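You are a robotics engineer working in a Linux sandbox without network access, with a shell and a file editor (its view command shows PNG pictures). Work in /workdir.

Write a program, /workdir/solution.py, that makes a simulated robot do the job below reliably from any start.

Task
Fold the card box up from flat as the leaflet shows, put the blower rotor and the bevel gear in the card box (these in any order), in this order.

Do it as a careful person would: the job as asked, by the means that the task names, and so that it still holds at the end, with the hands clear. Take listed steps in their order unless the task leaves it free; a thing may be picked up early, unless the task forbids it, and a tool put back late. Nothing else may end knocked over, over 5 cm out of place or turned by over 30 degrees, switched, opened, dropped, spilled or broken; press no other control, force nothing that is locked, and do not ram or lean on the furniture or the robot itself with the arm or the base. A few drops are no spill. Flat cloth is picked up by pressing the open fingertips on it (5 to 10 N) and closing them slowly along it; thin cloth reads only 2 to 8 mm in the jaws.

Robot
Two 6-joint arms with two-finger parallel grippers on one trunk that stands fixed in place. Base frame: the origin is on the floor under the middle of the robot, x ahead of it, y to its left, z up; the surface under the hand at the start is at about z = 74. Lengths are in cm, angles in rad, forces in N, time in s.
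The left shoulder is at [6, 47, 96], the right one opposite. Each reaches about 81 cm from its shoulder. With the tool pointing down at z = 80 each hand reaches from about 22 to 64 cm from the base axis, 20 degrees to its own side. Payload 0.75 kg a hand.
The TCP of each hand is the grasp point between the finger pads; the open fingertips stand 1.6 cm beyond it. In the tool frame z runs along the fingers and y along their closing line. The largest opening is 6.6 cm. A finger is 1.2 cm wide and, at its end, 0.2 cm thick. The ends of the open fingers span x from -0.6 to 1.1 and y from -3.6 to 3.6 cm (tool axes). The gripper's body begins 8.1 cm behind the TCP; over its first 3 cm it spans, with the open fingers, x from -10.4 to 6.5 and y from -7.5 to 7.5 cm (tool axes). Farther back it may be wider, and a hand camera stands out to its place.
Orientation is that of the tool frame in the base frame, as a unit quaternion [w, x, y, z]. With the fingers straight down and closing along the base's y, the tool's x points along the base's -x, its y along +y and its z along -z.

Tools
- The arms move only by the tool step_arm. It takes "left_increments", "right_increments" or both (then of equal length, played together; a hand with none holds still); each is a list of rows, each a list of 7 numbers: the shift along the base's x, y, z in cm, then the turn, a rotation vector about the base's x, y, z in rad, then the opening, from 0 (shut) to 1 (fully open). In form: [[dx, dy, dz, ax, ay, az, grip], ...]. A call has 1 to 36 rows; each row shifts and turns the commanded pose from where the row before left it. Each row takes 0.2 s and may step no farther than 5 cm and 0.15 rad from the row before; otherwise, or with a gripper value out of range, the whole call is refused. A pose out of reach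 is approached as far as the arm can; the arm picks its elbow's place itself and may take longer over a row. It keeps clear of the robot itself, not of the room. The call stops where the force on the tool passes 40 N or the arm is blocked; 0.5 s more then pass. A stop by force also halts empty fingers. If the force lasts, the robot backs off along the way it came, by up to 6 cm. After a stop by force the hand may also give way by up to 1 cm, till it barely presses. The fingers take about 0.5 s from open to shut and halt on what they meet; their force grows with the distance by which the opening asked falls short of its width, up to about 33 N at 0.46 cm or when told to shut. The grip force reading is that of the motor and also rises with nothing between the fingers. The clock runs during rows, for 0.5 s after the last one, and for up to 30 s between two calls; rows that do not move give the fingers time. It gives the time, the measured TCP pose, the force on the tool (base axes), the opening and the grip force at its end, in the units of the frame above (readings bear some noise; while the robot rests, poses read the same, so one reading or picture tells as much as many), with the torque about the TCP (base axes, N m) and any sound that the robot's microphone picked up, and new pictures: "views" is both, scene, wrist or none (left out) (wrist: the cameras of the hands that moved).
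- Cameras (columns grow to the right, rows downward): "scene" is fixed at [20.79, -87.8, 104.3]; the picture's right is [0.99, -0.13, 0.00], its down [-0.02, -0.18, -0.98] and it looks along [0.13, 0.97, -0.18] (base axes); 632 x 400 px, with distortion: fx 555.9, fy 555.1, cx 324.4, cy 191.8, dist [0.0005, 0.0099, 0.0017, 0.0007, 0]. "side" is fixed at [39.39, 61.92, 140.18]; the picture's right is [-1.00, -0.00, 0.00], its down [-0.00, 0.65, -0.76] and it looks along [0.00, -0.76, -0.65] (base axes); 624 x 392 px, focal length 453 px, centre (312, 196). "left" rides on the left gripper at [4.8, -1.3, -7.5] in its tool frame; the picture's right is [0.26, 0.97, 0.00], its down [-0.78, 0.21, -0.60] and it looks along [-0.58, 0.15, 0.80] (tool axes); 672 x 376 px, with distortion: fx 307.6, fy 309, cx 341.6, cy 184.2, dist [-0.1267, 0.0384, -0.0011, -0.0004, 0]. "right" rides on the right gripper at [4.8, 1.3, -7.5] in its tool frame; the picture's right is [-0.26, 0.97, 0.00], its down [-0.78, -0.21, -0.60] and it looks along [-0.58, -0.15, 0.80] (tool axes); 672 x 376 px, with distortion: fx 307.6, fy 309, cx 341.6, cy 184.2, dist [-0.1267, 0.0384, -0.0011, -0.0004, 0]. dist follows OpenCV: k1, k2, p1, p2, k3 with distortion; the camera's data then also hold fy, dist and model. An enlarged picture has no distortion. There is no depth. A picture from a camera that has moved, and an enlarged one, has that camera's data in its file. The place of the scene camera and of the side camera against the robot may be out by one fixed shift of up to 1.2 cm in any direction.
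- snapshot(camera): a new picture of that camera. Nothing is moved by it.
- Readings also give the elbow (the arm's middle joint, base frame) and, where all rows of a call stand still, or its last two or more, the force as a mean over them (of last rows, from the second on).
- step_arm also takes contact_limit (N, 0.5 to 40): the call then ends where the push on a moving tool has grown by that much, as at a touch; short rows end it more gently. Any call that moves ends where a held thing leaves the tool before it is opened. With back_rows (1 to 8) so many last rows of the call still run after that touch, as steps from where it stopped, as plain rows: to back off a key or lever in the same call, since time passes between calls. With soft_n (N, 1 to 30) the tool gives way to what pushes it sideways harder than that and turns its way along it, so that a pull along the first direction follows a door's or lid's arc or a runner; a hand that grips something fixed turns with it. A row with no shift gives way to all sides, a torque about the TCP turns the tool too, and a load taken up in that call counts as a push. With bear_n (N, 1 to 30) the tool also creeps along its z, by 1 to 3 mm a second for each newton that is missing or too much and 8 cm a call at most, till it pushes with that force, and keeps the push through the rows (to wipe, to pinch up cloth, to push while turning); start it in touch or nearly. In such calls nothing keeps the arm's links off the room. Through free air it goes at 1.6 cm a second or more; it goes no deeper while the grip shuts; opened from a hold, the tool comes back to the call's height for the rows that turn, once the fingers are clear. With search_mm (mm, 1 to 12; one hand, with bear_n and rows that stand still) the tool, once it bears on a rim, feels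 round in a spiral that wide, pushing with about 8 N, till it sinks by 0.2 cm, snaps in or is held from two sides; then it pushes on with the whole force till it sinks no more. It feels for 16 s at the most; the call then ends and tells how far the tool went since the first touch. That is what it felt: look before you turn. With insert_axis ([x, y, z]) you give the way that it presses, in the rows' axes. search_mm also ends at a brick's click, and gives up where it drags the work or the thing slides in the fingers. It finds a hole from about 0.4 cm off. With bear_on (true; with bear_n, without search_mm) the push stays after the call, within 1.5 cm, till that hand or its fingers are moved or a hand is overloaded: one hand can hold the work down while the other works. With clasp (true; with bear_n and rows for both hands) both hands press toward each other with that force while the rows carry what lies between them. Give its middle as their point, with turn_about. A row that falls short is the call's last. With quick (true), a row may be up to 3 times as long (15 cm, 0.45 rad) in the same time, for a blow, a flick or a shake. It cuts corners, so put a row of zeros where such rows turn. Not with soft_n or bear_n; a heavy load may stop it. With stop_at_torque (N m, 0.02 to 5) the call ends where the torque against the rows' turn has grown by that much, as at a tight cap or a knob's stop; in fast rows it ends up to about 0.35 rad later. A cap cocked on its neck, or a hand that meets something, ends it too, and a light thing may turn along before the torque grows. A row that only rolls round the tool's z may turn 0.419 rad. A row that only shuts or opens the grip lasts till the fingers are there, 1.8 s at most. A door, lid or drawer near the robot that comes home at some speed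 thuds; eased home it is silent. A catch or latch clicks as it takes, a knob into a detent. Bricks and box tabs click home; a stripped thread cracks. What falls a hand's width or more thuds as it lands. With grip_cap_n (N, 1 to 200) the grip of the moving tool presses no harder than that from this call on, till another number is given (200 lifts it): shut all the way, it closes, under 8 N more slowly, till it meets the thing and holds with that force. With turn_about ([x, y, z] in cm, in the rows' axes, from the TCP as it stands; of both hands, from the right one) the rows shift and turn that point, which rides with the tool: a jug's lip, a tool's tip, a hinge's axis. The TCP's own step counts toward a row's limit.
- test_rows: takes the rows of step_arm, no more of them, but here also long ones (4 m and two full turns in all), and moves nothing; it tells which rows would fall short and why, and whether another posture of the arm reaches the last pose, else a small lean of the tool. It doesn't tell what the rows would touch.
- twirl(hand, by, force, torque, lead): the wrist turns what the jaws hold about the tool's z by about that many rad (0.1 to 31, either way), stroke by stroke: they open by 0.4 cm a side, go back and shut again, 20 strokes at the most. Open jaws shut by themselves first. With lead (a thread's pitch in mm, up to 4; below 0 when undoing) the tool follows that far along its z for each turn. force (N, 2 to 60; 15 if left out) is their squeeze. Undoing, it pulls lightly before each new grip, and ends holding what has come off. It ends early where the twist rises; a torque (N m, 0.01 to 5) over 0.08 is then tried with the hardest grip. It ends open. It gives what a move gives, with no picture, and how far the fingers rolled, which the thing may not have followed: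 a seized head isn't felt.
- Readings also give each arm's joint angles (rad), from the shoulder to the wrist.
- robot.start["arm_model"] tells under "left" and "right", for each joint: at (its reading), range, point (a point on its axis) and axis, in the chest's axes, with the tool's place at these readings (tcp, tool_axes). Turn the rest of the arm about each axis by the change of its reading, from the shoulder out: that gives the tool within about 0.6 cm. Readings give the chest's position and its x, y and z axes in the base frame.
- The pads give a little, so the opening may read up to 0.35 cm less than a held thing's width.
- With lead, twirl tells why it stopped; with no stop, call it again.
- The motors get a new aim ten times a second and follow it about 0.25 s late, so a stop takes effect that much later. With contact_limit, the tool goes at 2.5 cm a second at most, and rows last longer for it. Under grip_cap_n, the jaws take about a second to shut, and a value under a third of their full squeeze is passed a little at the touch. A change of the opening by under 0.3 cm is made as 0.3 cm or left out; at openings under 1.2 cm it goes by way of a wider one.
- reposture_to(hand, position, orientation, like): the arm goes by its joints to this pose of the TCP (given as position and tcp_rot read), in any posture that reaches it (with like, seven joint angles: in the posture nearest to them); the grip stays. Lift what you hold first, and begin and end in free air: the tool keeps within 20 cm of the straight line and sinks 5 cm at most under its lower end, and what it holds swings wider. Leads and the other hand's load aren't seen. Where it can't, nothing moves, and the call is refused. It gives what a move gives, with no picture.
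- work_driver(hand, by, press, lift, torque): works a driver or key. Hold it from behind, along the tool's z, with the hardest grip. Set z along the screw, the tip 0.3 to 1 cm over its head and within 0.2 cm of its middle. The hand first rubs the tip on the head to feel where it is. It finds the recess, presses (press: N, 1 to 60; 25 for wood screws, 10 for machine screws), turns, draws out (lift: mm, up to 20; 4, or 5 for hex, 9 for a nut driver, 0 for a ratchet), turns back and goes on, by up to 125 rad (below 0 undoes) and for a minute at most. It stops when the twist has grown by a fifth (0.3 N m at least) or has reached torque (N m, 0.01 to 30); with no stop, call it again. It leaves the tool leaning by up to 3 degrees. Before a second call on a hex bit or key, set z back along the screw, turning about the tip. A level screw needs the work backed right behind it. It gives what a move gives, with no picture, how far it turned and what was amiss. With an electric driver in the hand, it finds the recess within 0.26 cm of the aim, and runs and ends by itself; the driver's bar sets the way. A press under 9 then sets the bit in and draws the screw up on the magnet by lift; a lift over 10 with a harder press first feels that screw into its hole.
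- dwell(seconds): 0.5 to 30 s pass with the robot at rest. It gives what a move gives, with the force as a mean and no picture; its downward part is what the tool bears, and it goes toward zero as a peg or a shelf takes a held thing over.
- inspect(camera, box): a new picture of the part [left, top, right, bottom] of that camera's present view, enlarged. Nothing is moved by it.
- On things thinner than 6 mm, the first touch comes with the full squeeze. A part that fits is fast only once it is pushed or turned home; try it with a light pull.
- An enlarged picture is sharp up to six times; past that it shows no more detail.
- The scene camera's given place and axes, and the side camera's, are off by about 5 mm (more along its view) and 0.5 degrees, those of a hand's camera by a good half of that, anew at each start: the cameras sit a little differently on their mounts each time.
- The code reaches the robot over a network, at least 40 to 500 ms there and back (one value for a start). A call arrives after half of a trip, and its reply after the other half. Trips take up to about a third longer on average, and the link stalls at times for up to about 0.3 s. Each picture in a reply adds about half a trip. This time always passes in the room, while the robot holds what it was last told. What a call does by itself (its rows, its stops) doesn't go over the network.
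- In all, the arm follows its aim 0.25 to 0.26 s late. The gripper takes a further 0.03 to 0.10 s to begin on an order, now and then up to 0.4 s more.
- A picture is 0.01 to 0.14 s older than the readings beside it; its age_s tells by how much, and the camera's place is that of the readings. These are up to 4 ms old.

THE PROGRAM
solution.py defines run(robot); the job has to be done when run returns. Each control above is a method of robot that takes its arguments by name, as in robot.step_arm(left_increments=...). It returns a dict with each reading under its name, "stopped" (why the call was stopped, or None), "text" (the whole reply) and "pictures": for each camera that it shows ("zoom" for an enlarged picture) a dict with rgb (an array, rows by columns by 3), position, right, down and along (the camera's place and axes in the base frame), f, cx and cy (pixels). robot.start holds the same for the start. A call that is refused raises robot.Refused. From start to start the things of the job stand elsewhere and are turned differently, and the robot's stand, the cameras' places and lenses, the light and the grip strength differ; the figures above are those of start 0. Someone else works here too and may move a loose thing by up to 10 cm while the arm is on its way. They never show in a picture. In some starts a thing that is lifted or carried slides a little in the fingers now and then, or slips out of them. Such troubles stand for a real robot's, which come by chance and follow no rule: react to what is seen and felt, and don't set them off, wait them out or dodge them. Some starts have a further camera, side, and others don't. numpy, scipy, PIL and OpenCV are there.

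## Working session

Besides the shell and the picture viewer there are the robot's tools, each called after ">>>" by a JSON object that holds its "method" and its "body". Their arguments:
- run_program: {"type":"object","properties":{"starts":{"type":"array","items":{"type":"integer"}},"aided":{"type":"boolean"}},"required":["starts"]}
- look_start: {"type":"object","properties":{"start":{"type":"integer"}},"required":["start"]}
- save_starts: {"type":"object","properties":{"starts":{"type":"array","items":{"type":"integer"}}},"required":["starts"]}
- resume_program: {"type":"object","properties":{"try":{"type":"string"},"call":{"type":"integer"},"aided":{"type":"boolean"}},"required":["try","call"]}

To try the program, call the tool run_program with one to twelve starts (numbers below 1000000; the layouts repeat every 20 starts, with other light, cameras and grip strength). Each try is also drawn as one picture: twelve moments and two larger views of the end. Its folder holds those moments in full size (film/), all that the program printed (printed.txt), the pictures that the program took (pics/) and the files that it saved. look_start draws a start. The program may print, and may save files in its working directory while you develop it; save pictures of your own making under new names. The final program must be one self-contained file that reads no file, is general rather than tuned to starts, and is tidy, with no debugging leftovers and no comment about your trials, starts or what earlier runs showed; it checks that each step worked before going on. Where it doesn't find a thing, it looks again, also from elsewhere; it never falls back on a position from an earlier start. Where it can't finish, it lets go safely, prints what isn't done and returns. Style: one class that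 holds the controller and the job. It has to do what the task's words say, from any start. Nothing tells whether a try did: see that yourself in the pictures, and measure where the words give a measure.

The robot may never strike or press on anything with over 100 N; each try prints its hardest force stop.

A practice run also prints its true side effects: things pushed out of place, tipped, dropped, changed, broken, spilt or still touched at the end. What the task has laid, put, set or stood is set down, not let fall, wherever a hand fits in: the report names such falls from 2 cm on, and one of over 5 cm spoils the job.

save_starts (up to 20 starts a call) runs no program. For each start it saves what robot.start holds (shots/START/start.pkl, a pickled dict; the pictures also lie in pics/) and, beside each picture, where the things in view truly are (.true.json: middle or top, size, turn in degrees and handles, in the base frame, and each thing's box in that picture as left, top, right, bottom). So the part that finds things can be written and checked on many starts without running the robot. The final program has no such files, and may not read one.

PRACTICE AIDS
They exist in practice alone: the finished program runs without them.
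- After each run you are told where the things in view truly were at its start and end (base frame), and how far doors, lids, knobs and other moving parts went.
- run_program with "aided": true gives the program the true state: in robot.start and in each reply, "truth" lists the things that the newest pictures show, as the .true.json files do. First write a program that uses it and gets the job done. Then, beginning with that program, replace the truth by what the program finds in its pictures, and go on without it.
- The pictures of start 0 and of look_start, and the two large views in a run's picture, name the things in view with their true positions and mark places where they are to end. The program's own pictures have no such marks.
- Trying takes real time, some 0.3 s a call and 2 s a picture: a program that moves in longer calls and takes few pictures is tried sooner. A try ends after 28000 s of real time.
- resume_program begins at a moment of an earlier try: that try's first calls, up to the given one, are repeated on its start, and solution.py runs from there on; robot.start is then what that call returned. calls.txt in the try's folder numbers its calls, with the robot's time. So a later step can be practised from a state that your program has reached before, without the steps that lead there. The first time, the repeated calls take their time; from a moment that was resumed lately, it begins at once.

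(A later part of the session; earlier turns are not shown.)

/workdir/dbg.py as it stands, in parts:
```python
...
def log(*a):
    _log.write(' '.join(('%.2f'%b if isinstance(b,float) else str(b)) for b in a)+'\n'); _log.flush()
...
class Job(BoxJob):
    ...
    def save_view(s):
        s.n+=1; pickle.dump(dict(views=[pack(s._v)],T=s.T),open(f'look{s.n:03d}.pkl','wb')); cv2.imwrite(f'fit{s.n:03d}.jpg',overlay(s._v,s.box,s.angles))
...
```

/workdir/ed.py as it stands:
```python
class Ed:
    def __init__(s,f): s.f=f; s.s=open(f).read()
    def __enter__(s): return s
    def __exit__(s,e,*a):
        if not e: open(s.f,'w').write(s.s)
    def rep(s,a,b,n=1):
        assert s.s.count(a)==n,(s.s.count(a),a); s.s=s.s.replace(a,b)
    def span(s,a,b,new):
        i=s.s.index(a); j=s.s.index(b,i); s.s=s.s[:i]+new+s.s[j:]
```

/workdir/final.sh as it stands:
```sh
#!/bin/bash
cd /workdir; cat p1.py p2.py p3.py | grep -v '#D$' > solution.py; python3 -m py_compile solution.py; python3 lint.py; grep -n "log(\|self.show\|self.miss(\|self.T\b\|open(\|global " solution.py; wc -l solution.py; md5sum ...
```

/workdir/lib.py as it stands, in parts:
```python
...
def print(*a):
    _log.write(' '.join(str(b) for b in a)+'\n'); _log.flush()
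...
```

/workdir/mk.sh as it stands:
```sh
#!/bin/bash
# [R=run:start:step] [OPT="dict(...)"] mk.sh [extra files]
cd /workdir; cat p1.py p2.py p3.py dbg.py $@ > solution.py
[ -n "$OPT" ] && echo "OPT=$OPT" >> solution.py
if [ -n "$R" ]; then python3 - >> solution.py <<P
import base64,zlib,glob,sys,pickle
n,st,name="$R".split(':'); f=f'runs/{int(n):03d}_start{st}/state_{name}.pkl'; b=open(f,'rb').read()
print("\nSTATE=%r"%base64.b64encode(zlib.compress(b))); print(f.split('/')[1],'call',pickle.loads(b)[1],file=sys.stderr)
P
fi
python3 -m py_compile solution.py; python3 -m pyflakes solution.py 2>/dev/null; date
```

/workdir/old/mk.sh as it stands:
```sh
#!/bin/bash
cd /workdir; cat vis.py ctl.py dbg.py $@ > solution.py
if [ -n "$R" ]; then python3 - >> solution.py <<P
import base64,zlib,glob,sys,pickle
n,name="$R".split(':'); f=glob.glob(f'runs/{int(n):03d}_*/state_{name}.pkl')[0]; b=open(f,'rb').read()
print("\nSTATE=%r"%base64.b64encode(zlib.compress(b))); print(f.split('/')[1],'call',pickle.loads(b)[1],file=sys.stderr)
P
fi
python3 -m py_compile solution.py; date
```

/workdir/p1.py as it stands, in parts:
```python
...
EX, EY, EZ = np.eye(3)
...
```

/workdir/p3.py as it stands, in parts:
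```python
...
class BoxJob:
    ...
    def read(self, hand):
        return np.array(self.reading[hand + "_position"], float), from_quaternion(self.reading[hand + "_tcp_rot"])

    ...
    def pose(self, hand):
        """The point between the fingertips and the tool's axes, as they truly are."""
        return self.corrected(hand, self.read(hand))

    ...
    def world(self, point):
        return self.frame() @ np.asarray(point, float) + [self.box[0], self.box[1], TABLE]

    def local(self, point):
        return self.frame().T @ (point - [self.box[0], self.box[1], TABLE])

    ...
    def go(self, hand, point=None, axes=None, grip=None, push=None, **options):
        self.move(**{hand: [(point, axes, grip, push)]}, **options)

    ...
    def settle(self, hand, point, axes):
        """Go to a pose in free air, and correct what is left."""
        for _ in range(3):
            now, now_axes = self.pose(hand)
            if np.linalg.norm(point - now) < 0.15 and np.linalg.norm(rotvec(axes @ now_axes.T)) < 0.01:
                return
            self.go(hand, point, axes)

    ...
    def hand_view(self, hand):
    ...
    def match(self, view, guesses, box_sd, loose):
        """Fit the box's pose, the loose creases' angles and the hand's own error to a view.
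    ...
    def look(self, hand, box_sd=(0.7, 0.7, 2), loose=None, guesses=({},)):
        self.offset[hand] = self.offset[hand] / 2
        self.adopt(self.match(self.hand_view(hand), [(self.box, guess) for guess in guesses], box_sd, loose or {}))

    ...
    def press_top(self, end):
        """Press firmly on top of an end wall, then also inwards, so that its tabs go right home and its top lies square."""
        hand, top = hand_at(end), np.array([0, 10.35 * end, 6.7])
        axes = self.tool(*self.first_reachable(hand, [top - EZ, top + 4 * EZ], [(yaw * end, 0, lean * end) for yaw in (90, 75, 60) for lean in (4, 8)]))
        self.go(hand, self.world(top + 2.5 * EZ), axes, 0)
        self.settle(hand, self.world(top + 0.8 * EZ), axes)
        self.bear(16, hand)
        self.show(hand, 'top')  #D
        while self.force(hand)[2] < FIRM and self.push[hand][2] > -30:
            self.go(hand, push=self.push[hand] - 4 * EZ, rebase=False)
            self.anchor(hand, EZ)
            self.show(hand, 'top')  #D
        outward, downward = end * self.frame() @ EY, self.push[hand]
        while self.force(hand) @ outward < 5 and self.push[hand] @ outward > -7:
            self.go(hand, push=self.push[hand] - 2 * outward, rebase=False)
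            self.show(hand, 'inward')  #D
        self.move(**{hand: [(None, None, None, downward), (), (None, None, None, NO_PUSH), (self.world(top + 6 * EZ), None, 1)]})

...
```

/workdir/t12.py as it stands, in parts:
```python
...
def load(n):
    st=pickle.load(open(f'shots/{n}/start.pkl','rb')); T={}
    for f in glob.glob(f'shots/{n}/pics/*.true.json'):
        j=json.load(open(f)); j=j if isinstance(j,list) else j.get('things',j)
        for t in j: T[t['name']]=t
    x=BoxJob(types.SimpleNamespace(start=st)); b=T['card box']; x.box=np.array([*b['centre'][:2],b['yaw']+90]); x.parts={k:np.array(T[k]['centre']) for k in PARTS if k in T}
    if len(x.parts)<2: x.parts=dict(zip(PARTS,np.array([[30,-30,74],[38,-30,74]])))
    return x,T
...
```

View /workdir/runs/121_start148/a.jpg

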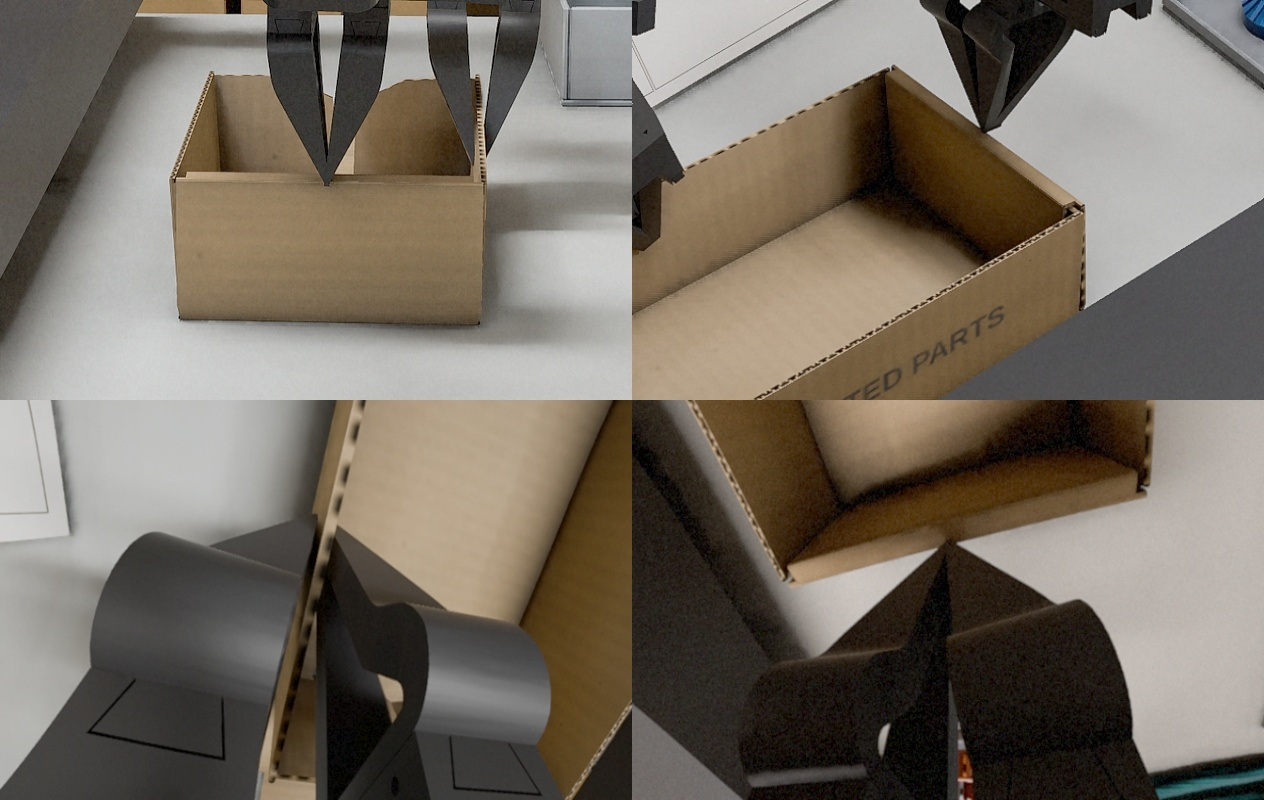

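```bash
cd /workdir && python3 - <<'E'
import glob,re
# true top/inner angles before and after press_top, with the number of clicks, from all logged rolls
out=[]
for f in sorted(glob.glob('runs/*/log.txt')):
    n=int(f.split('/')[1][:3])
    if n<80: continue
    L=open(f).read().splitlines()
    idx=[i for i,l in enumerate(L) if l.startswith('STEP')]+[len(L)]
    for a,b in zip(idx,idx[1:]):
        m=re.match(r'STEP \d+ roll_flap (-?1)',L[a])
        if not m: continue
        s='R' if m[1]=='-1' else 'L'
        tops=[l for l in L[a:b] if l.startswith(' top')]
        if not tops: continue
        downs=[l for l in L[a:b] if l.startswith((' down',' shut'))]
        g=lambda l:(re.search(s+r't(\d+)',l) or [0,'?'])[1]
        cl=[l.count('click') for l in L[a:b] if 'heard' in l]
        pos=re.search(r'\[([^\]]*)\]',tops[-1])[1].split()
        out.append((g(tops[-1]),g(downs[-1]) if downs else '',len(downs),cl,pos[1],pos[2],f.split('/')[1]))
print(len(out))
for o in sorted(out)[:22]: print(o)
E
```

```text
121
('32', '61', 4, [], '-10.5', '6.6', '080_start4')
('48', '48', 4, [], '-9.8', '3.4', '080_start4')
('49', '49', 4, [], '-10.2', '3.3', '080_start4')
('49', '64', 6, [], '-11.4', '3.1', '080_start4')
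('80', '80', 5, [2], '-10.6', '6.4', '088_start32')
('82', '80', 2, [2], '-10.4', '6.5', '083_start10')
('83', '80', 3, [2], '10.4', '6.6', '087_start33')
('84', '80', 2, [2], '-10.3', '6.2', '080_start5')
('84', '81', 2, [2], '10.2', '6.7', '083_start9')
('85', '80', 2, [2], '10.6', '6.5', '088_start29')
('85', '80', 3, [2], '10.4', '6.5', '088_start22')
('85', '81', 2, [2], '10.4', '6.7', '083_start8')
('85', '81', 2, [2], '10.7', '6.5', '083_start10')
('86', '80', 2, [2], '-10.5', '6.2', '083_start4')
('86', '80', 2, [2], '10.2', '6.7', '088_start30')
('86', '80', 2, [2], '10.3', '6.6', '088_start32')
('86', '80', 3, [2], '-10.4', '6.5', '088_start22')
('86', '80', 3, [2], '10.4', '6.5', '088_start47')
('86', '80', 5, [2], '-10.3', '6.4', '109_start113')
('86', '80', 5, [2], '-10.3', '6.5', '103_start113')
('86', '80', 5, [2], '-10.4', '6.4', '107_start113')
('86', '80', 5, [2], '-10.4', '6.5', '108_start113')
```

```bash
cd /workdir && grep -n "def show" -A7 dbg.py | cut -c1-220; grep -n "def look\|def matched" -A6 dbg.py | cut -c1-240 | head -20; python3 - <<'E'
import glob,re,numpy as np,collections
rows=[]
for f in sorted(glob.glob('runs/*/log.txt')):
    n=int(f.split('/')[1][:3])
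    if n<81: continue
    L=open(f).read().splitlines()
    idx=[i for i,l in enumerate(L) if l.startswith('STEP')]+[len(L)]
    for a,b in zip(idx,idx[1:]):
        m=re.match(r'STEP \d+ roll_flap (-?1)',L[a])
        if not m: continue
        s='R' if m[1]=='-1' else 'L'
        tops=[i for i in range(a,b) if L[i].startswith(' top')]
        if not tops: continue
        lk=[l for l in L[a:tops[0]] if l.startswith(' look')][-1]
        t=re.search(s+r't(\d+)',L[tops[-1]])
        pos=re.search(r'\[([^\]]*)\]',L[tops[-1]])[1].split()
        e=re.search(r'box \[([^\]]*)\]',lk)
        if t and e: rows.append((s,abs(float(pos[1])),int(t[1]),float(e[1].split()[1])*int(m[1])))
for s in 'RL':
    r=np.array([x[1:] for x in rows if x[0]==s]); print(s,len(r),r.mean(0).round(2),r.std(0).round(2))
    d=collections.defaultdict(list)
    for y,t,e in r: d[y].append(int(t))
    for y in sorted(d): print('  ',y,sorted(d[y]))
E
```

```text
34:    def show(s,h,tag=''):
35-        p,R=s.pose(h); z=s.frame().T@R[:,2]
36-        log('',tag,f"t{s.reading['time_s']:.0f}",h[0],s.local(p).round(1),'F',(s.frame().T@s.force(h)).round(),'op %.1f/%.0f'%(s.opening(h),s.reading[h+'_grasp_force']),'|',s.ang())
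37-    def tl(s,h):
38-        b=s.tbox() if 'card box' in s.T else s.box
39-        return (turn(EZ,b[2]).T@(s.pose(h)[0]-[b[0],b[1],TABLE])).round(1)
40-    def miss(s,h):
41-        o=other(h); f=lambda v,n=1:'['+' '.join('%.*f'%(n,x) for x in v)+']'
47:    def matched(s,view,box_sd,angle_sd,guesses,fits):
48-        s.n+=1; T='card box' in s.T; h=view.hand; fit=min(fits,key=lambda f:f.cost)
49-        pickle.dump(dict(views=[pack(view)],hand=h,angles=s.angles,guesses=guesses,box_sd=box_sd,angle_sd=angle_sd,doubt=s.doubt[h],truth=(s.tbox(),s.tang()) if T else None),open(f'look{s.n:03d}.pkl','wb'))
50-        w=np.degrees(rotvec(fit.view.twist)).round(1)
51-        log(f' look{s.n}',h[0],' '.join('%.0f+%.0f/%d'%(1000*f.wrong,1000*(f.cost-f.wrong)+f.edges/2,f.edges) for f in sorted(fits,key=lambda f:f.cost)[:3]),'box',(fit.box-(s.tbox() if T else 0)).round(1),'dz %.2f'%fit.view.offset[2],'w'
52-        cv2.imwrite(f'fit{s.n:03d}.jpg',overlay(fit.view,fit.box,fit.angles))
53-    def trail(s,rows):
R 44 [10.43 87.36 -0.15] [0.1  1.99 0.41]
   10.2 [87, 87]
   10.3 [86, 86, 87, 88, 90, 92]
   10.4 [82, 86, 86, 86, 86, 87, 87, 87, 87, 87, 87, 88, 88, 88, 89, 89, 89, 90, 91]
   10.5 [86, 86, 88, 88, 88, 88, 88, 88, 89, 90]
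   10.6 [80, 86, 86, 87, 87, 88, 88]
L 42 [ 1.035e+01  8.740e+01 -6.000e-02] [0.1  2.16 0.39]
   10.2 [84, 86, 86, 87, 89]
   10.3 [86, 86, 86, 86, 87, 87, 87, 87, 87, 88, 88, 88, 89, 89, 92, 92, 95]
   10.4 [83, 85, 85, 86, 87, 87, 87, 87, 87, 87, 88, 88, 88, 89, 90, 90]
   10.5 [87, 88]
   10.6 [85]
   10.7 [85]
```

```bash
cd /workdir && python3 - <<'E'
from PIL import Image, ImageDraw
import numpy as np
d='/workdir/runs/120_start161/pics/'
names=['418_right','421_right','429_right','435_right','437_right','439_right','450_right','456_right']
W=Image.new('RGB',(1600,448))
for i,n in enumerate(names):
    a=np.array(Image.open(d+n+'.png').convert('RGB').resize((400,224)))/255.
    im=Image.fromarray((255*a**.65).astype('uint8')); ImageDraw.Draw(im).text((5,5),n,fill=(255,0,0)); W.paste(im,((i%4)*400,(i//4)*224))
W.save('/workdir/m161.png')
E
```

```text
(no output)
```

View /workdir/m161.png

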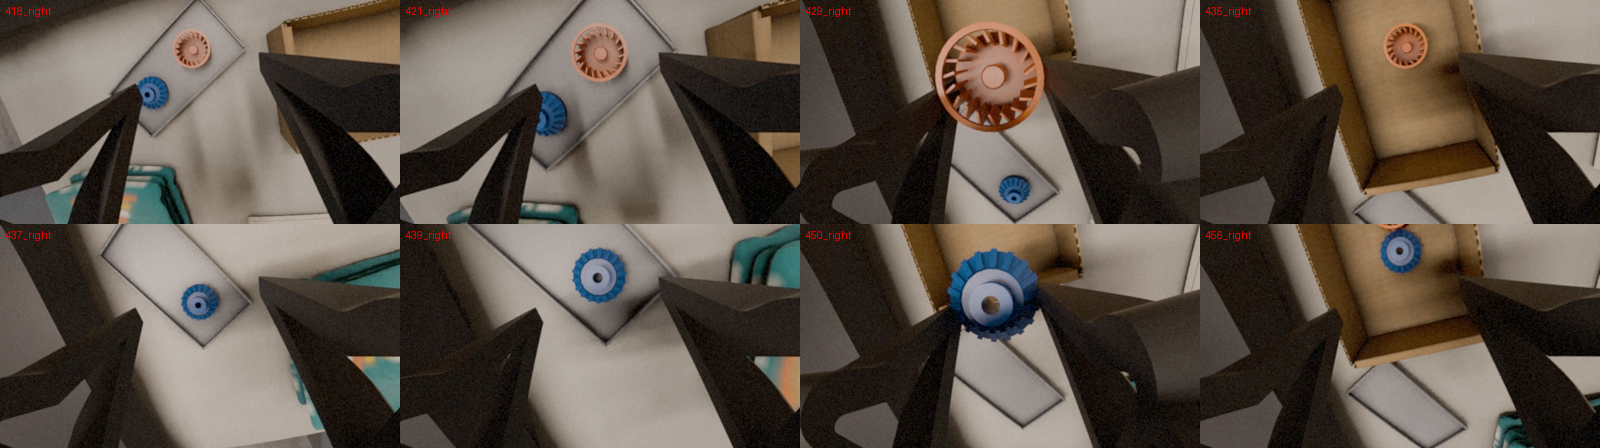

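```bash
cd /workdir && cat > probe2.py <<'E'
import numpy as np
def run(robot):
    T={}
    for cam in ("scene","right"):
        T.update({t["name"]:t for t in robot.snapshot(camera=cam).get("truth") or []})
    print(robot.start["right_position"], robot.start["right_tcp_rot"], robot.start["right_ft_force"], robot.start["right_opening"])
E
cp probe2.py solution.py; python3 - <<'E'
import json,numpy as np
for n in ('429','435','450','456'):
    j=json.load(open(f'/workdir/runs/120_start161/pics/{n}_right.json')); print(n,np.round(j['position'],1),np.round(j['along'],2))
E
```

```text
429 [33.5  2.3 97.8] [-0.09 -0.25 -0.96]
435 [33.3 12.6 96.2] [-0.11 -0.24 -0.97]
450 [33.   4.  97.1] [-0.1  -0.37 -0.92]
456 [33.2  9.6 96.4] [-0.1  -0.37 -0.92]
```

>>> {"method": "resume_program", "body": {"try": "120_start161", "call": 401, "aided": true}}

```text
start 161: the program ran to its end; ended at 762 s after 2 calls; force stops 0; side effects: om bevel is still touched; picture: runs/122_start161/film.png
truly, at the start (base frame, cm): card box middle [38.7, 23.0, 74.1], turned -101.0 degrees; blower rotor middle [25.9, -7.7, 75.7], turned -149.0 degrees; card box inside top [39.1, 22.9, 74.3], turned -101.0 degrees; bevel gear middle [30.0, -14.5, 75.6], turned -149.0 degrees; card box left outer wall middle [41.4, 36.7, 74.1], turned to 0.0 degrees (shut 90.0, open 0.0); card box left back ear middle [50.8, 34.4, 74.1], turned to 0.0 degrees (shut 90.0, open 0.0); card box back wall middle [48.4, 21.1, 74.1], turned to 0.0 degrees (shut 90.0, open 0.0); order tray middle [28.0, -11.1, 74.6], turned -149.0 degrees; card box left wall top middle [42.1, 40.1, 74.1], turned to 0.0 degrees (shut 90.0, open 0.0); card box left front ear middle [31.8, 38.0, 74.1],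 turned to 0.0 degrees (shut 90.0, open 0.0); card box left inner wall middle [42.7, 43.5, 74.1], turned to 0.0 degrees (shut 90.0, open 0.0); card box front wall middle [29.1, 24.8, 74.1], turned to 0.0 degrees (shut 90.0, open 0.0); card box right inner wall middle [34.8, 2.4, 74.1], turned to 0.0 degrees (shut 90.0, open 0.0); box leaflet middle [65.3, 14.6, 87.3], turned -97.0 degrees; card box right wall top middle [35.4, 5.8, 74.1], turned to 0.0 degrees (shut 90.0, open 0.0); card box right outer wall middle [36.1, 9.2, 74.1], turned to 0.0 degrees (shut 90.0, open 0.0)
truly, at the end (base frame, cm): card box middle [31.8, 11.9, 74.1], turned -88.0 degrees; blower rotor middle [32.6, 14.4, 75.6], turned 121.0 degrees; card box inside top [32.2, 11.9, 74.3], turned -88.0 degrees; bevel gear middle [32.5, 10.4, 85.4], turned -145.0 degrees; card box right wall top middle [32.1, 1.4, 80.5], turned to 87.0 degrees (shut 90.0, open 0.0); card box back wall middle [38.6, 12.1, 77.3], turned to 88.2 degrees (shut 90.0, open 0.0); card box right inner wall middle [32.1, 1.8, 77.4], turned to 92.3 degrees (shut 90.0, open 0.0); card box front wall middle [25.0, 11.7, 77.3], turned to 87.0 degrees (shut 90.0, open 0.0); card box right outer wall middle [32.1, 1.1, 77.3], turned to 89.5 degrees (shut 90.0, open 0.0); card box right back ear middle [35.9, 1.5, 77.3], turned to 89.6 degrees (shut 90.0, open 0.0); card box right front ear middle [28.3, 1.3, 77.3], turned to 89.6 degrees (shut 90.0, open 0.0); card box left wall top middle [31.6, 22.4, 80.5], turned to 87.3 degrees (shut 90.0, open 0.0); card box left inner wall middle [31.6, 22.0, 77.4], turned to 92.0 degrees (shut 90.0, open 0.0); card box left outer wall middle [31.5, 22.8, 77.3], turned to 89.5 degrees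 (shut 90.0, open 0.0); card box left back ear middle [35.3, 22.5, 77.3], turned to 89.6 degrees (shut 90.0, open 0.0); card box left front ear middle [27.7, 22.3, 77.3], turned to 89.6 degrees (shut 90.0, open 0.0)
truly, parts that move: card box left outer wall turns from 90 (shut) to 0 (open) degrees: 0 at the start, 0 to 90.5 on the way, 89.5 at the end; card box left back ear turns from 90 (shut) to 0 (open) degrees: 0 at the start, -11.9 to 140 on the way, 89.6 at the end; card box back wall turns from 90 (shut) to 0 (open) degrees: 0 at the start, 0 to 140.6 on the way, 88.2 at the end; card box left wall top turns from 90 (shut) to 0 (open) degrees: 0 at the start, 0 to 99.9 on the way, 87.3 at the end; card box left front ear turns from 90 (shut) to 0 (open) degrees: 0 at the start, -27.9 to 139.9 on the way, 89.6 at the end; card box left inner wall turns from 90 (shut) to 0 (open) degrees: 0 at the start, 0 to 106.9 on the way, 92 at the end; card box front wall turns from 90 (shut) to 0 (open) degrees: 0 at the start, 0 to 146.9 on the way, 87 at the end; card box right inner wall turns from 90 (shut) to 0 (open) degrees: 0 at the start, 0 to 100.5 on the way, 92.3 at the end
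[32.47, 9.37, 85.77] [-0.078, 0.685, 0.718, 0.1] [-5.8, -11.6, 0.0] 4.14
```

```bash
cd /workdir && cp final_119.bak solution.py; ls runs | tail -1
```

```text
122_start161
```

```bash
cd /workdir && python3 - <<'E'
from ed import Ed
with Ed('p3.py') as e:
    e.rep("""        self.go(hand, self.world(top + 2.5 * EZ), axes, 0)
        self.settle(""","""        self.go(hand, self.world(top + 2.5 * EZ), axes, 0)
        before = self.local(self.pose(hand)[0])  #D
        with contextlib.suppress(RuntimeError):
            self.look(hand, (0.5, 0.7, 1))  # the top is narrower than a look from high up can be off
        log(' close', hand, (self.local(self.pose(hand)[0]) - before).round(2))  #D
        self.settle(""")
    e.rep("""        outward, downward = end""","""        self.hand_view(hand); self.save_view()  #D
        outward, downward = end""")
E
grep "^STEP" runs/088_start32/log.txt | cut -c1-60 | grep -n "roll\|crease\|pick"; ls runs/088_start32/ | grep state | tr '\n' ' '; grep -n "def save_view" -A4 dbg.py | cut -c1-200; grep -n "def begin" -A10 dbg.py | cut -c1-220
```

```text
15:STEP 15 crease_flap -1 call 244 t418 | F85 B88 rf87 lf90 rb8
16:STEP 16 roll_flap -1 call 263 t456 | F84 B87 rf87 lf90 rb89 
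17:STEP 17 crease_flap 1 call 293 t510 | F86 B87 rf90 lf90 rb90
18:STEP 18 roll_flap 1 call 319 t560 | F86 B89 rf90 lf90 rb90 l
19:STEP 19 pick_part blower rotor call 339 t598 | F86 B89 rf90 
21:STEP 21 pick_part bevel gear call 362 t637 | F86 B89 rf90 lf
state_1.pkl state_10.pkl state_11.pkl state_12.pkl state_13.pkl state_14.pkl state_15.pkl state_16.pkl state_17.pkl state_18.pkl state_19.pkl state_2.pkl state_20.pkl state_21.pkl state_22.pkl state_3.pkl state_4.pkl state_5.pkl state_6.pkl state_7.pkl state_8.pkl state_9.pkl 45:    def save_view(s):
46-        s.n+=1; pickle.dump(dict(views=[pack(s._v)],T=s.T),open(f'look{s.n:03d}.pkl','wb')); cv2.imwrite(f'fit{s.n:03d}.jpg',overlay(s._v,s.box,s.angles))
47-    def matched(s,view,box_sd,angle_sd,guesses,fits):
48-        s.n+=1; T='card box' in s.T; h=view.hand; fit=min(fits,key=lambda f:f.cost)
49-        pickle.dump(dict(views=[pack(view)],hand=h,angles=s.angles,guesses=guesses,box_sd=box_sd,angle_sd=angle_sd,doubt=s.doubt[h],truth=(s.tbox(),s.tang()) if T else None),open(f'look{s.n:03d}.pk
79:def begin(robot):
80-    if 'STATE' not in globals(): return Job(robot)
81-    import base64,zlib
82-    d,robot.calls,start,pics=pickle.loads(zlib.decompress(base64.b64decode(STATE))); robot.start=dict(start,pictures=pics)
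83-    x=Job.__new__(Job); x.__dict__.update(d); x.robot=robot; return x
84-def run_(x):
85-    t=x.work(); x.finish(t); log('END',t,x.ang(),[x.T.get(n,{}).get('centre') for n in PARTS])
86-def run(robot):
87-    try:
88-        x=begin(Counted(robot)); x.__dict__.update(globals().get('OPT',{})); run_(x)
89-    except Stop: log('stop')
```

```bash
cd /workdir && R=88:32:16 OPT="dict(until='pick_part blower rotor',maxfail=6,maxrep=4,tmax=1800)" ./mk.sh
```

```text
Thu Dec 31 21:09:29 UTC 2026088_start32 call 263
```

>>> {"method": "resume_program", "body": {"try": "088_start32", "call": 263, "aided": true}}

```text
start 32: the program ran to its end; ended at 610 s after 89 calls; force stops 0; side effects: om box back is still touched; picture: runs/123_start32/film.png
truly, at the start (base frame, cm): card box middle [31.8, 13.2, 74.1], turned -103.0 degrees; blower rotor middle [23.5, -17.2, 75.7], turned -107.0 degrees; card box inside top [32.2, 13.1, 74.3], turned -103.0 degrees; bevel gear middle [31.1, -19.5, 75.6], turned -107.0 degrees; card box back wall middle [41.4, 11.1, 74.1], turned to 0.0 degrees (shut 90.0, open 0.0); card box left back ear middle [44.2, 24.3, 74.1], turned to 0.0 degrees (shut 90.0, open 0.0); card box left outer wall middle [34.9, 26.9, 74.1], turned to 0.0 degrees (shut 90.0, open 0.0); card box left wall top middle [35.7, 30.3, 74.1], turned to 0.0 degrees (shut 90.0, open 0.0); card box front wall middle [22.2, 15.4, 74.1], turned to 0.0 degrees (shut 90.0, open 0.0); card box left inner wall middle [36.4, 33.6, 74.1], turned to 0.0 degrees (shut 90.0, open 0.0); box leaflet middle [64.4, 17.2, 87.3], turned -104.0 degrees; card box left front ear middle [25.4, 28.5, 74.1], turned to 0.0 degrees (shut 90.0, open 0.0); card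 box right back ear middle [38.3, -2.0, 74.1], turned to 0.0 degrees (shut 90.0, open 0.0); card box right outer wall middle [28.7, -0.4, 74.1], turned to 0.0 degrees (shut 90.0, open 0.0); order tray middle [27.3, -18.4, 74.6], turned -107.0 degrees; card box right inner wall middle [27.2, -7.2, 74.1], turned to 0.0 degrees (shut 90.0, open 0.0)
truly, at the end (base frame, cm): card box middle [33.1, 6.0, 74.2], turned -91.0 degrees; blower rotor middle [23.5, -17.2, 75.7], turned -107.0 degrees; card box inside top [33.5, 5.9, 74.3], turned -91.0 degrees; bevel gear middle [31.1, -19.5, 75.6], turned -107.0 degrees; card box back wall middle [39.8, 5.8, 77.3], turned to 88.4 degrees (shut 90.0, open 0.0); card box right back ear middle [36.6, -4.6, 77.3], turned to 89.6 degrees (shut 90.0, open 0.0); card box left wall top middle [33.3, 16.5, 80.5], turned to 87.2 degrees (shut 90.0, open 0.0); card box right inner wall middle [32.8, -4.2, 77.4], turned to 92.0 degrees (shut 90.0, open 0.0); card box right wall top middle [32.8, -4.6, 80.5], turned to 87.4 degrees (shut 90.0, open 0.0); card box right outer wall middle [32.8, -4.9, 77.3], turned to 89.6 degrees (shut 90.0, open 0.0); card box left inner wall middle [33.3, 16.1, 77.4], turned to 92.1 degrees (shut 90.0, open 0.0); card box left outer wall middle [33.3, 16.8, 77.3], turned to 89.6 degrees (shut 90.0, open 0.0); card box left front ear middle [29.6, 16.6, 77.3], turned to 89.6 degrees (shut 90.0, open 0.0); card box left back ear middle [37.1, 16.4, 77.3], turned to 89.6 degrees (shut 90.0, open 0.0); card box right front ear middle [29.1, -4.5, 77.3], turned to 89.6 degrees (shut 90.0, open 0.0); card box front wall middle [26.3, 6.1, 77.3], turned to 88.5 degrees (shut 90.0, open 0.0)
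truly, parts that move: card box back wall turns from 90 (shut) to 0 (open) degrees: 0 at the start, 0 to 146.4 on the way, 88.4 at the end; card box left back ear turns from 90 (shut) to 0 (open) degrees: 0 at the start, -27.9 to 150.9 on the way, 89.6 at the end; card box left outer wall turns from 90 (shut) to 0 (open) degrees: 0 at the start, -0.5 to 90.4 on the way, 89.6 at the end; card box left wall top turns from 90 (shut) to 0 (open) degrees: 0 at the start, 0 to 100 on the way, 87.2 at the end; card box front wall turns from 90 (shut) to 0 (open) degrees: 0 at the start, 0 to 141.6 on the way, 88.5 at the end; card box left inner wall turns from 90 (shut) to 0 (open) degrees: 0 at the start, -0.1 to 105.5 on the way, 92.1 at the end; card box left front ear turns from 90 (shut) to 0 (open) degrees: 0 at the start, -14 to 152.1 on the way, 89.6 at the end; card box right back ear turns from 90 (shut) to 0 (open) degrees: 0 at the start, -27.9 to 149.8 on the way, 89.6 at the end
```

```bash
cd /workdir && cp final_119.bak solution.py; d=$(ls -d runs/*_start32 | tail -1); echo $d; grep -B2 -A1 "^ close" $d/log.txt | cut -c1-170; grep "^ top\|^ inward\|^STEP\|FAILED" $d/log.txt | sed 's/|.*lb[0-9]*//; s/box\[.*//' | cut -c1-120
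```

```text
runs/123_start32
 axes right (-90, 0, -4)
 look45 r 16+244/36 box [-0.2 -0.1 -0.1] dz 0.51 w [ 0.4  1.1 -0.1] F85 B84 rf85 lf84 rb92 lb83 Ro91 Rt85 Ri95
 close right [0.13 0.13 0.46]
 top t504 r [ -0.1 -10.3   7.1] F [ 3.  5. 19.] op 0.0/26 | F89 B87 rf90 lf90 rb90 lb90 Ro90 Rt87 Ri92 box[30.7  9.9 -1. ] t0
--
 axes left (90, 0, 4)
 look55 l 20+153/33 box [-0.1  0.1  1. ] dz 0.04 w [ 1.6 -1.9 -2.6] F85 B85 rf90 lf84 rb90 lb83 Ro90 Rt85 Ri95 Lo91 Lt85 Li95
 close left [ 0.02 -0.09  0.11]
 top t602 l [ 0.  10.2  6.9] F [ 4. -4. 22.] op 0.0/25 | F88 B88 rf90 lf90 rb90 lb90 Ro90 Rt87 Ri92 Lo90 Lt87 Li92 box[32.8  6.  -1. ] t0
STEP 16 roll_flap -1 call 263 t456  Ro50 Rt27 Ri2 Lo0 
 top t504 r [ -0.1 -10.3   7.1] F [ 3.  5. 19.] op 0.0/26  Ro90 Rt87 Ri92 
 top t506 r [ -0.1 -10.3   7.1] F [ 6. 11. 23.] op 0.0/26  Ro90 Rt87 Ri92 
 top t506 r [ -0.1 -10.3   7.1] F [ 7. 13. 26.] op 0.0/26  Ro90 Rt87 Ri92 
 inward t508 r [ -0.1 -10.3   7.1] F [ 5.  7. 29.] op 0.0/25  Ro90 Rt87 Ri92 
 inward t509 r [ -0.1 -10.3   7.1] F [ 4. -1. 27.] op 0.0/26  Ro90 Rt87 Ri92 
 inward t510 r [ -0.1 -10.2   7.1] F [ 3. -4. 30.] op 0.0/26  Ro90 Rt87 Ri92 
 inward t511 r [ -0.1 -10.2   7.1] F [ 3. -9. 31.] op 0.0/26  Ro90 Rt87 Ri92 
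STEP 17 crease_flap 1 call 298 t514  Ro90 Rt87 Ri92 
STEP 18 roll_flap 1 call 324 t564  Ro90 Rt87 Ri92 Lo50 Lt27 Li2 
 top t602 l [ 0.  10.2  6.9] F [ 4. -4. 22.] op 0.0/25  Ro90 Rt87 Ri92 Lo90 Lt87 Li92 
 top t603 l [ 0.  10.2  6.9] F [ 3. -4. 23.] op 0.0/25  Ro90 Rt87 Ri92 Lo90 Lt87 Li92 
 top t604 l [ 0.  10.2  6.9] F [ 2. -2. 26.] op 0.0/24  Ro90 Rt87 Ri92 Lo90 Lt87 Li92 
 inward t606 l [ 0.  10.2  6.9] F [ 2. -1. 28.] op 0.0/25  Ro90 Rt87 Ri92 Lo90 Lt87 Li92 
 inward t607 l [ 0.  10.1  6.9] F [ 4.  0. 29.] op 0.0/25  Ro90 Rt87 Ri92 Lo90 Lt87 Li92 
 inward t608 l [ 0.  10.1  6.9] F [-1.  7. 28.] op 0.0/25  Ro90 Rt87 Ri92 Lo90 Lt87 Li92 
```

```bash
cd /workdir && python3 - <<'E'
import cv2,numpy as np
d='runs/123_start32/'
ims=[cv2.resize(cv2.imread(d+f'fit{n:03d}.jpg'),(672,376)) for n in (45,46,55,56)]
cv2.imwrite('m.jpg',np.vstack([np.hstack(ims[:2]),np.hstack(ims[2:])]))
E
```

```text
(no output)
```

View /workdir/m.jpg

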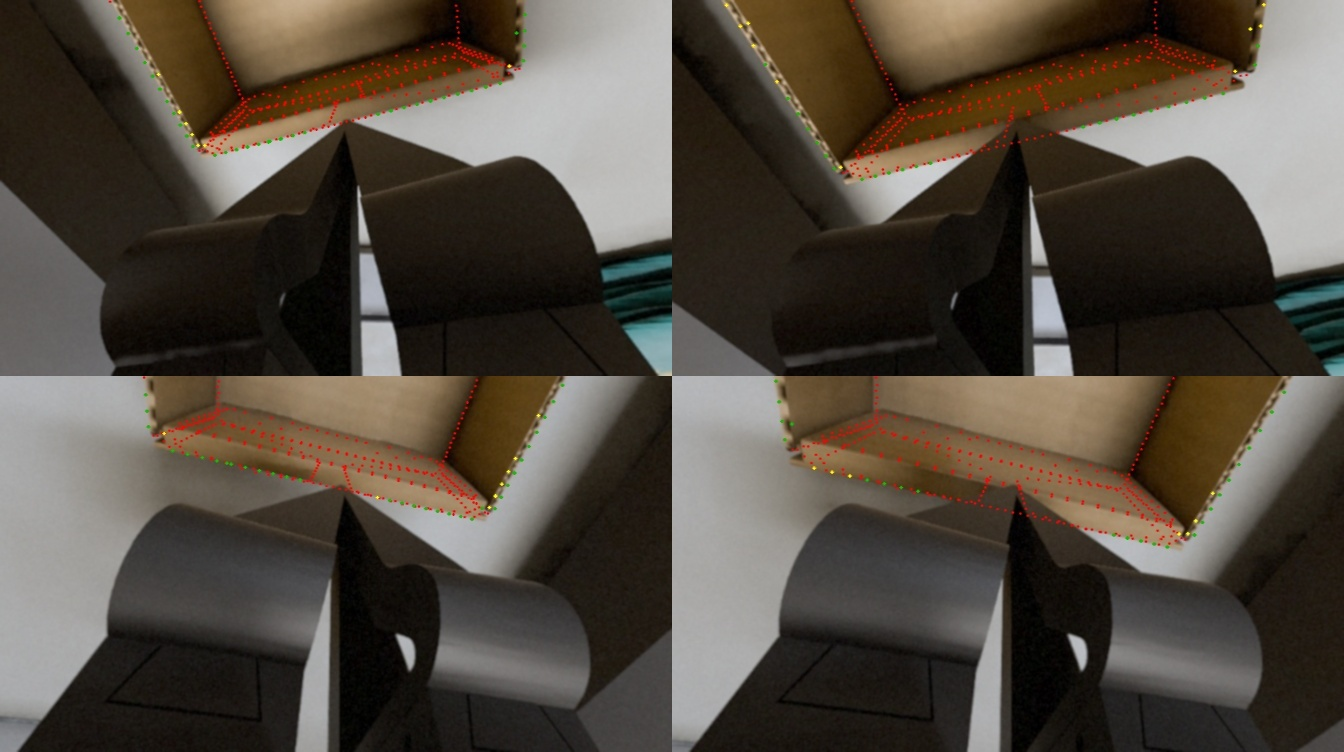

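```bash
cd /workdir && cp p3_119.bak p3.py && python3 - <<'E'
from ed import Ed
with Ed('p3.py') as e:
    e.rep("np.array([0, 10.35 * end, 6.7])","np.array([0, 10.15 * end, 6.7])")
E
./final.sh && for f in p1 p2 p3; do cp $f.py ${f}_124.bak; done; cp solution.py final_124.bak; diff final_119.bak solution.py
```

```text
undefined []
unused ['_', '__init__', 'run']
attrs never read []
self attrs undefined []
longest line 152 classes ['BoxJob']
345:    shades = [np.log(view.light[v, u][card & (panel == index)]) for index in range(13)]
1331 solution.py
09f787f206e6a7e86fbe42c1bd9f08de  solution.py
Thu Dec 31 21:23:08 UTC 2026
1199c1199
<         hand, top = hand_at(end), np.array([0, 10.35 * end, 6.7])
---
>         hand, top = hand_at(end), np.array([0, 10.15 * end, 6.7])
```

>>> {"method": "run_program", "body": {"starts": [148,152,154,155,156,157,158,160,162,165,168,169]}}

```text
start 148: the program ran to its end; ended at 735 s after 363 calls; force stops 0; side effects: none; picture: runs/124_start148/film.png
truly, at the start (base frame, cm): card box middle [28.0, 8.8, 74.1], turned -107.0 degrees; blower rotor middle [26.7, -22.7, 75.7], turned -97.0 degrees; card box inside top [28.3, 8.7, 74.3], turned -107.0 degrees; bevel gear middle [34.6, -23.7, 75.6], turned -97.0 degrees; card box back wall middle [37.4, 6.0, 74.1], turned to 0.0 degrees (shut 90.0, open 0.0); card box left back ear middle [41.1, 18.9, 74.1], turned to 0.0 degrees (shut 90.0, open 0.0); card box left outer wall middle [32.0, 22.2, 74.1], turned to 0.0 degrees (shut 90.0, open 0.0); card box front wall middle [18.6, 11.6, 74.1], turned to 0.0 degrees (shut 90.0, open 0.0); order tray middle [30.7, -23.2, 74.6], turned -97.0 degrees; card box left wall top middle [33.0, 25.5, 74.1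], turned to 0.0 degrees (shut 90.0, open 0.0); card box right back ear middle [33.4, -6.9, 74.1], turned to 0.0 degrees (shut 90.0, open 0.0); card box right outer wall middle [23.9, -4.6, 74.1], turned to 0.0 degrees (shut 90.0, open 0.0); card box right inner wall middle [22.0, -11.3, 74.1], turned to 0.0 degrees (shut 90.0, open 0.0); card box left front ear middle [22.6, 24.5, 74.1], turned to 0.0 degrees (shut 90.0, open 0.0); card box right wall top middle [22.9, -8.0, 74.1], turned to 0.0 degrees (shut 90.0, open 0.0); card box left inner wall middle [34.0, 28.8, 74.1], turned to 0.0 degrees (shut 90.0, open 0.0)
truly, at the end (base frame, cm): card box middle [32.6, 6.1, 74.1], turned -91.0 degrees; blower rotor middle [33.0, 7.8, 75.6], turned 173.0 degrees; card box inside top [33.0, 6.1, 74.3], turned -91.0 degrees; bevel gear middle [33.0, 2.3, 75.5], turned -97.0 degrees; card box left wall top middle [32.8, 16.6, 80.5], turned to 87.1 degrees (shut 90.0, open 0.0); card box left front ear middle [29.0, 16.7, 77.3], turned to 89.6 degrees (shut 90.0, open 0.0); card box left outer wall middle [32.8, 17.0, 77.3], turned to 89.5 degrees (shut 90.0, open 0.0); card box left inner wall middle [32.8, 16.2, 77.4], turned to 92.3 degrees (shut 90.0, open 0.0); card box left back ear middle [36.6, 16.5, 77.3], turned to 89.6 degrees (shut 90.0, open 0.0); order tray middle [31.0, -23.1, 74.6], turned -97.0 degrees; card box right wall top middle [32.4, -4.4, 80.5], turned to 85.8 degrees (shut 90.0, open 0.0); card box front wall middle [25.8, 6.2, 77.3], turned to 87.2 degrees (shut 90.0, open 0.0); card box right outer wall middle [32.4, -4.7, 77.3], turned to 89.5 degrees (shut 90.0, open 0.0); card box back wall middle [39.4, 6.0, 77.3], turned to 87.4 degrees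 (shut 90.0, open 0.0); card box right inner wall middle [32.4, -4.0, 77.4], turned to 93.5 degrees (shut 90.0, open 0.0); card box right back ear middle [36.2, -4.5, 77.3], turned to 89.6 degrees (shut 90.0, open 0.0)
truly, parts that move: card box back wall turns from 90 (shut) to 0 (open) degrees: 0 at the start, 0 to 146.2 on the way, 87.4 at the end; card box left back ear turns from 90 (shut) to 0 (open) degrees: 0 at the start, -27.2 to 145.3 on the way, 89.6 at the end; card box left outer wall turns from 90 (shut) to 0 (open) degrees: 0 at the start, 0 to 90.5 on the way, 89.5 at the end; card box front wall turns from 90 (shut) to 0 (open) degrees: 0 at the start, 0 to 146.3 on the way, 87.2 at the end; card box left wall top turns from 90 (shut) to 0 (open) degrees: 0 at the start, 0 to 100 on the way, 87.1 at the end; card box right back ear turns from 90 (shut) to 0 (open) degrees: 0 at the start, -27.2 to 155.8 on the way, 89.6 at the end; card box right outer wall turns from 90 (shut) to 0 (open) degrees: 0 at the start, 0 to 90.5 on the way, 89.5 at the end; card box right inner wall turns from 90 (shut) to 0 (open) degrees: 0 at the start, 0 to 107.7 on the way, 93.5 at the end
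The box is folded and both parts are in it.

start 152: the program ran to its end; ended at 693 s after 415 calls; force stops 0; side effects: none; picture: runs/124_start152/film.png
truly, at the start (base frame, cm): card box middle [31.8, 13.2, 74.1], turned -103.0 degrees; blower rotor middle [23.5, -17.2, 75.7], turned -107.0 degrees; card box inside top [32.2, 13.1, 74.3], turned -103.0 degrees; bevel gear middle [31.1, -19.5, 75.6], turned -107.0 degrees; card box back wall middle [41.4, 11.1, 74.1], turned to 0.0 degrees (shut 90.0, open 0.0); card box left back ear middle [44.2, 24.3, 74.1], turned to 0.0 degrees (shut 90.0, open 0.0); card box left outer wall middle [34.9, 26.9, 74.1], turned to 0.0 degrees (shut 90.0, open 0.0); order tray middle [27.3, -18.4, 74.6], turned -107.0 degrees; card box right inner wall middle [27.2, -7.2, 74.1], turned to 0.0 degrees (shut 90.0, open 0.0); card box right wall top middle [28.0, -3.8, 74.1], turned to 0.0 degrees (shut 90.0, open 0.0); card box left wall top middle [35.7, 30.3, 74.1], turned to 0.0 degrees (shut 90.0, open 0.0); card box right back ear middle [38.3, -2.0, 74.1], turned to 0.0 degrees (shut 90.0, open 0.0); card box right outer wall middle [28.7, -0.4, 74.1], turned to 0.0 degrees (shut 90.0, open 0.0); card box front wall middle [22.2, 15.4, 74.1], turned to 0.0 degrees (shut 90.0, open 0.0); card box left inner wall middle [36.4, 33.6, 74.1], turned to 0.0 degrees (shut 90.0, open 0.0); card box left front ear middle [25.4, 28.5, 74.1], turned to 0.0 degrees (shut 90.0, open 0.0)
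truly, at the end (base frame, cm): card box middle [32.4, 5.9, 74.1], turned -91.0 degrees; blower rotor middle [32.8, 7.7, 75.6], turned 164.0 degrees; card box inside top [32.8, 5.9, 74.3], turned -91.0 degrees; bevel gear middle [32.6, 1.6, 75.5], turned 166.0 degrees; card box left wall top middle [32.6, 16.4, 80.5], turned to 87.8 degrees (shut 90.0, open 0.0); card box left outer wall middle [32.6, 16.7, 77.3], turned to 89.5 degrees (shut 90.0, open 0.0); card box left front ear middle [28.7, 16.4, 77.4], turned to 89.5 degrees (shut 90.0, open 0.0); card box left inner wall middle [32.6, 16.0, 77.4], turned to 91.5 degrees (shut 90.0, open 0.0); card box left back ear middle [36.3, 16.4, 77.2], turned to 89.6 degrees (shut 90.0, open 0.0); order tray middle [27.3, -17.8, 74.6], turned -105.0 degrees; card box right wall top middle [32.3, -4.6, 80.5], turned to 86.2 degrees (shut 90.0, open 0.0); folded teal t-shirt middle [52.2, -30.0, 79.2], turned -90.0 degrees; card box front wall middle [25.6, 6.0, 77.3], turned to 85.8 degrees (shut 90.0, open 0.0); card box right outer wall middle [32.3, -5.0, 77.3], turned to 89.5 degrees (shut 90.0, open 0.0); card box right front ear middle [28.4, -4.6, 77.4], turned to 89.5 degrees (shut 90.0, open 0.0); card box right inner wall middle [32.3, -4.3, 77.4], turned to 93.2 degrees (shut 90.0, open 0.0)
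truly, parts that move: card box back wall turns from 90 (shut) to 0 (open) degrees: 0 at the start, 0 to 147 on the way, 88.7 at the end; card box left back ear turns from 90 (shut) to 0 (open) degrees: 0 at the start, -27.9 to 150.7 on the way, 89.6 at the end; card box left outer wall turns from 90 (shut) to 0 (open) degrees: 0 at the start, 0 to 90.5 on the way, 89.5 at the end; card box right inner wall turns from 90 (shut) to 0 (open) degrees: 0 at the start, 0 to 107.6 on the way, 93.2 at the end; card box right wall top turns from 90 (shut) to 0 (open) degrees: 0 at the start, 0 to 94.6 on the way, 86.2 at the end; card box left wall top turns from 90 (shut) to 0 (open) degrees: 0 at the start, 0 to 98 on the way, 87.8 at the end; card box right back ear turns from 90 (shut) to 0 (open) degrees: 0 at the start, -27.9 to 159.8 on the way, 89.6 at the end; card box right outer wall turns from 90 (shut) to 0 (open) degrees: 0 at the start, 0 to 90.6 on the way, 89.5 at the end
The box is folded and both parts are in it.

start 154: the program ran to its end; ended at 672 s after 357 calls; force stops 0; side effects: none; picture: runs/124_start154/film.png
truly, at the start (base frame, cm): card box middle [33.5, 25.0, 74.1], turned -92.0 degrees; blower rotor middle [22.4, -9.6, 75.7], turned 179.0 degrees; card box inside top [33.9, 25.0, 74.3], turned -92.0 degrees; bevel gear middle [22.2, -17.6, 75.6], turned 179.0 degrees; card box left back ear middle [43.8, 38.1, 74.1], turned to 0.0 degrees (shut 90.0, open 0.0); card box back wall middle [43.4, 24.6, 74.1], turned to 0.0 degrees (shut 90.0, open 0.0); card box left outer wall middle [34.1, 39.0, 74.1], turned to 0.0 degrees (shut 90.0, open 0.0); card box left wall top middle [34.3, 42.5, 74.1], turned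 to 0.0 degrees (shut 90.0, open 0.0); card box left inner wall middle [34.4, 45.9, 74.1], turned to 0.0 degrees (shut 90.0, open 0.0); card box right inner wall middle [32.7, 4.1, 74.1], turned to 0.0 degrees (shut 90.0, open 0.0); card box left front ear middle [24.4, 38.9, 74.1], turned to 0.0 degrees (shut 90.0, open 0.0); order tray middle [22.3, -13.6, 74.6], turned 179.0 degrees; card box right wall top middle [32.8, 7.5, 74.1], turned to 0.0 degrees (shut 90.0, open 0.0); card box front wall middle [23.7, 25.4, 74.1], turned to 0.0 degrees (shut 90.0, open 0.0); card box right back ear middle [42.7, 11.1, 74.1], turned to 0.0 degrees (shut 90.0, open 0.0); card box right outer wall middle [33.0, 11.0, 74.1], turned to 0.0 degrees (shut 90.0, open 0.0)
truly, at the end (base frame, cm): card box middle [32.3, 6.8, 74.1], turned -91.0 degrees; blower rotor middle [32.3, 8.7, 75.6], turned 88.0 degrees; card box inside top [32.7, 6.8, 74.3], turned -91.0 degrees; bevel gear middle [32.4, 2.6, 75.5], turned 89.0 degrees; card box left wall top middle [32.4, 17.4, 80.5], turned to 88.0 degrees (shut 90.0, open 0.0); card box left outer wall middle [32.4, 17.7, 77.3], turned to 89.5 degrees (shut 90.0, open 0.0); card box left front ear middle [28.6, 17.4, 77.4], turned to 89.6 degrees (shut 90.0, open 0.0); card box left inner wall middle [32.4, 17.0, 77.4], turned to 91.4 degrees (shut 90.0, open 0.0); card box left back ear middle [36.2, 17.3, 77.3], turned to 89.6 degrees (shut 90.0, open 0.0); order tray middle [22.2, -14.2, 74.6], turned 178.0 degrees; card box right wall top middle [32.2, -3.7, 80.5], turned to 87.3 degrees (shut 90.0, open 0.0); card box front wall middle [25.5, 6.9, 77.3], turned to 86.4 degrees (shut 90.0, open 0.0); folded teal t-shirt middle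 [52.2, -25.0, 79.2], turned -90.0 degrees; card box back wall middle [39.1, 6.8, 77.3], turned to 88.4 degrees (shut 90.0, open 0.0); card box right outer wall middle [32.2, -4.0, 77.3], turned to 89.5 degrees (shut 90.0, open 0.0); card box right front ear middle [28.4, -3.6, 77.4], turned to 89.6 degrees (shut 90.0, open 0.0)
truly, parts that move: card box left back ear turns from 90 (shut) to 0 (open) degrees: 0 at the start, -15.1 to 150.3 on the way, 89.6 at the end; card box back wall turns from 90 (shut) to 0 (open) degrees: 0 at the start, 0 to 142.1 on the way, 88.4 at the end; card box left outer wall turns from 90 (shut) to 0 (open) degrees: 0 at the start, 0 to 90.5 on the way, 89.5 at the end; card box left wall top turns from 90 (shut) to 0 (open) degrees: 0 at the start, 0 to 99.8 on the way, 88 at the end; card box left inner wall turns from 90 (shut) to 0 (open) degrees: 0 at the start, 0 to 106.3 on the way, 91.4 at the end; card box right inner wall turns from 90 (shut) to 0 (open) degrees: 0 at the start, 0 to 109.5 on the way, 92 at the end; card box left front ear turns from 90 (shut) to 0 (open) degrees: 0 at the start, -24.8 to 151.3 on the way, 89.6 at the end; card box right wall top turns from 90 (shut) to 0 (open) degrees: 0 at the start, 0 to 99 on the way, 87.3 at the end
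The box is folded and both parts are in it.

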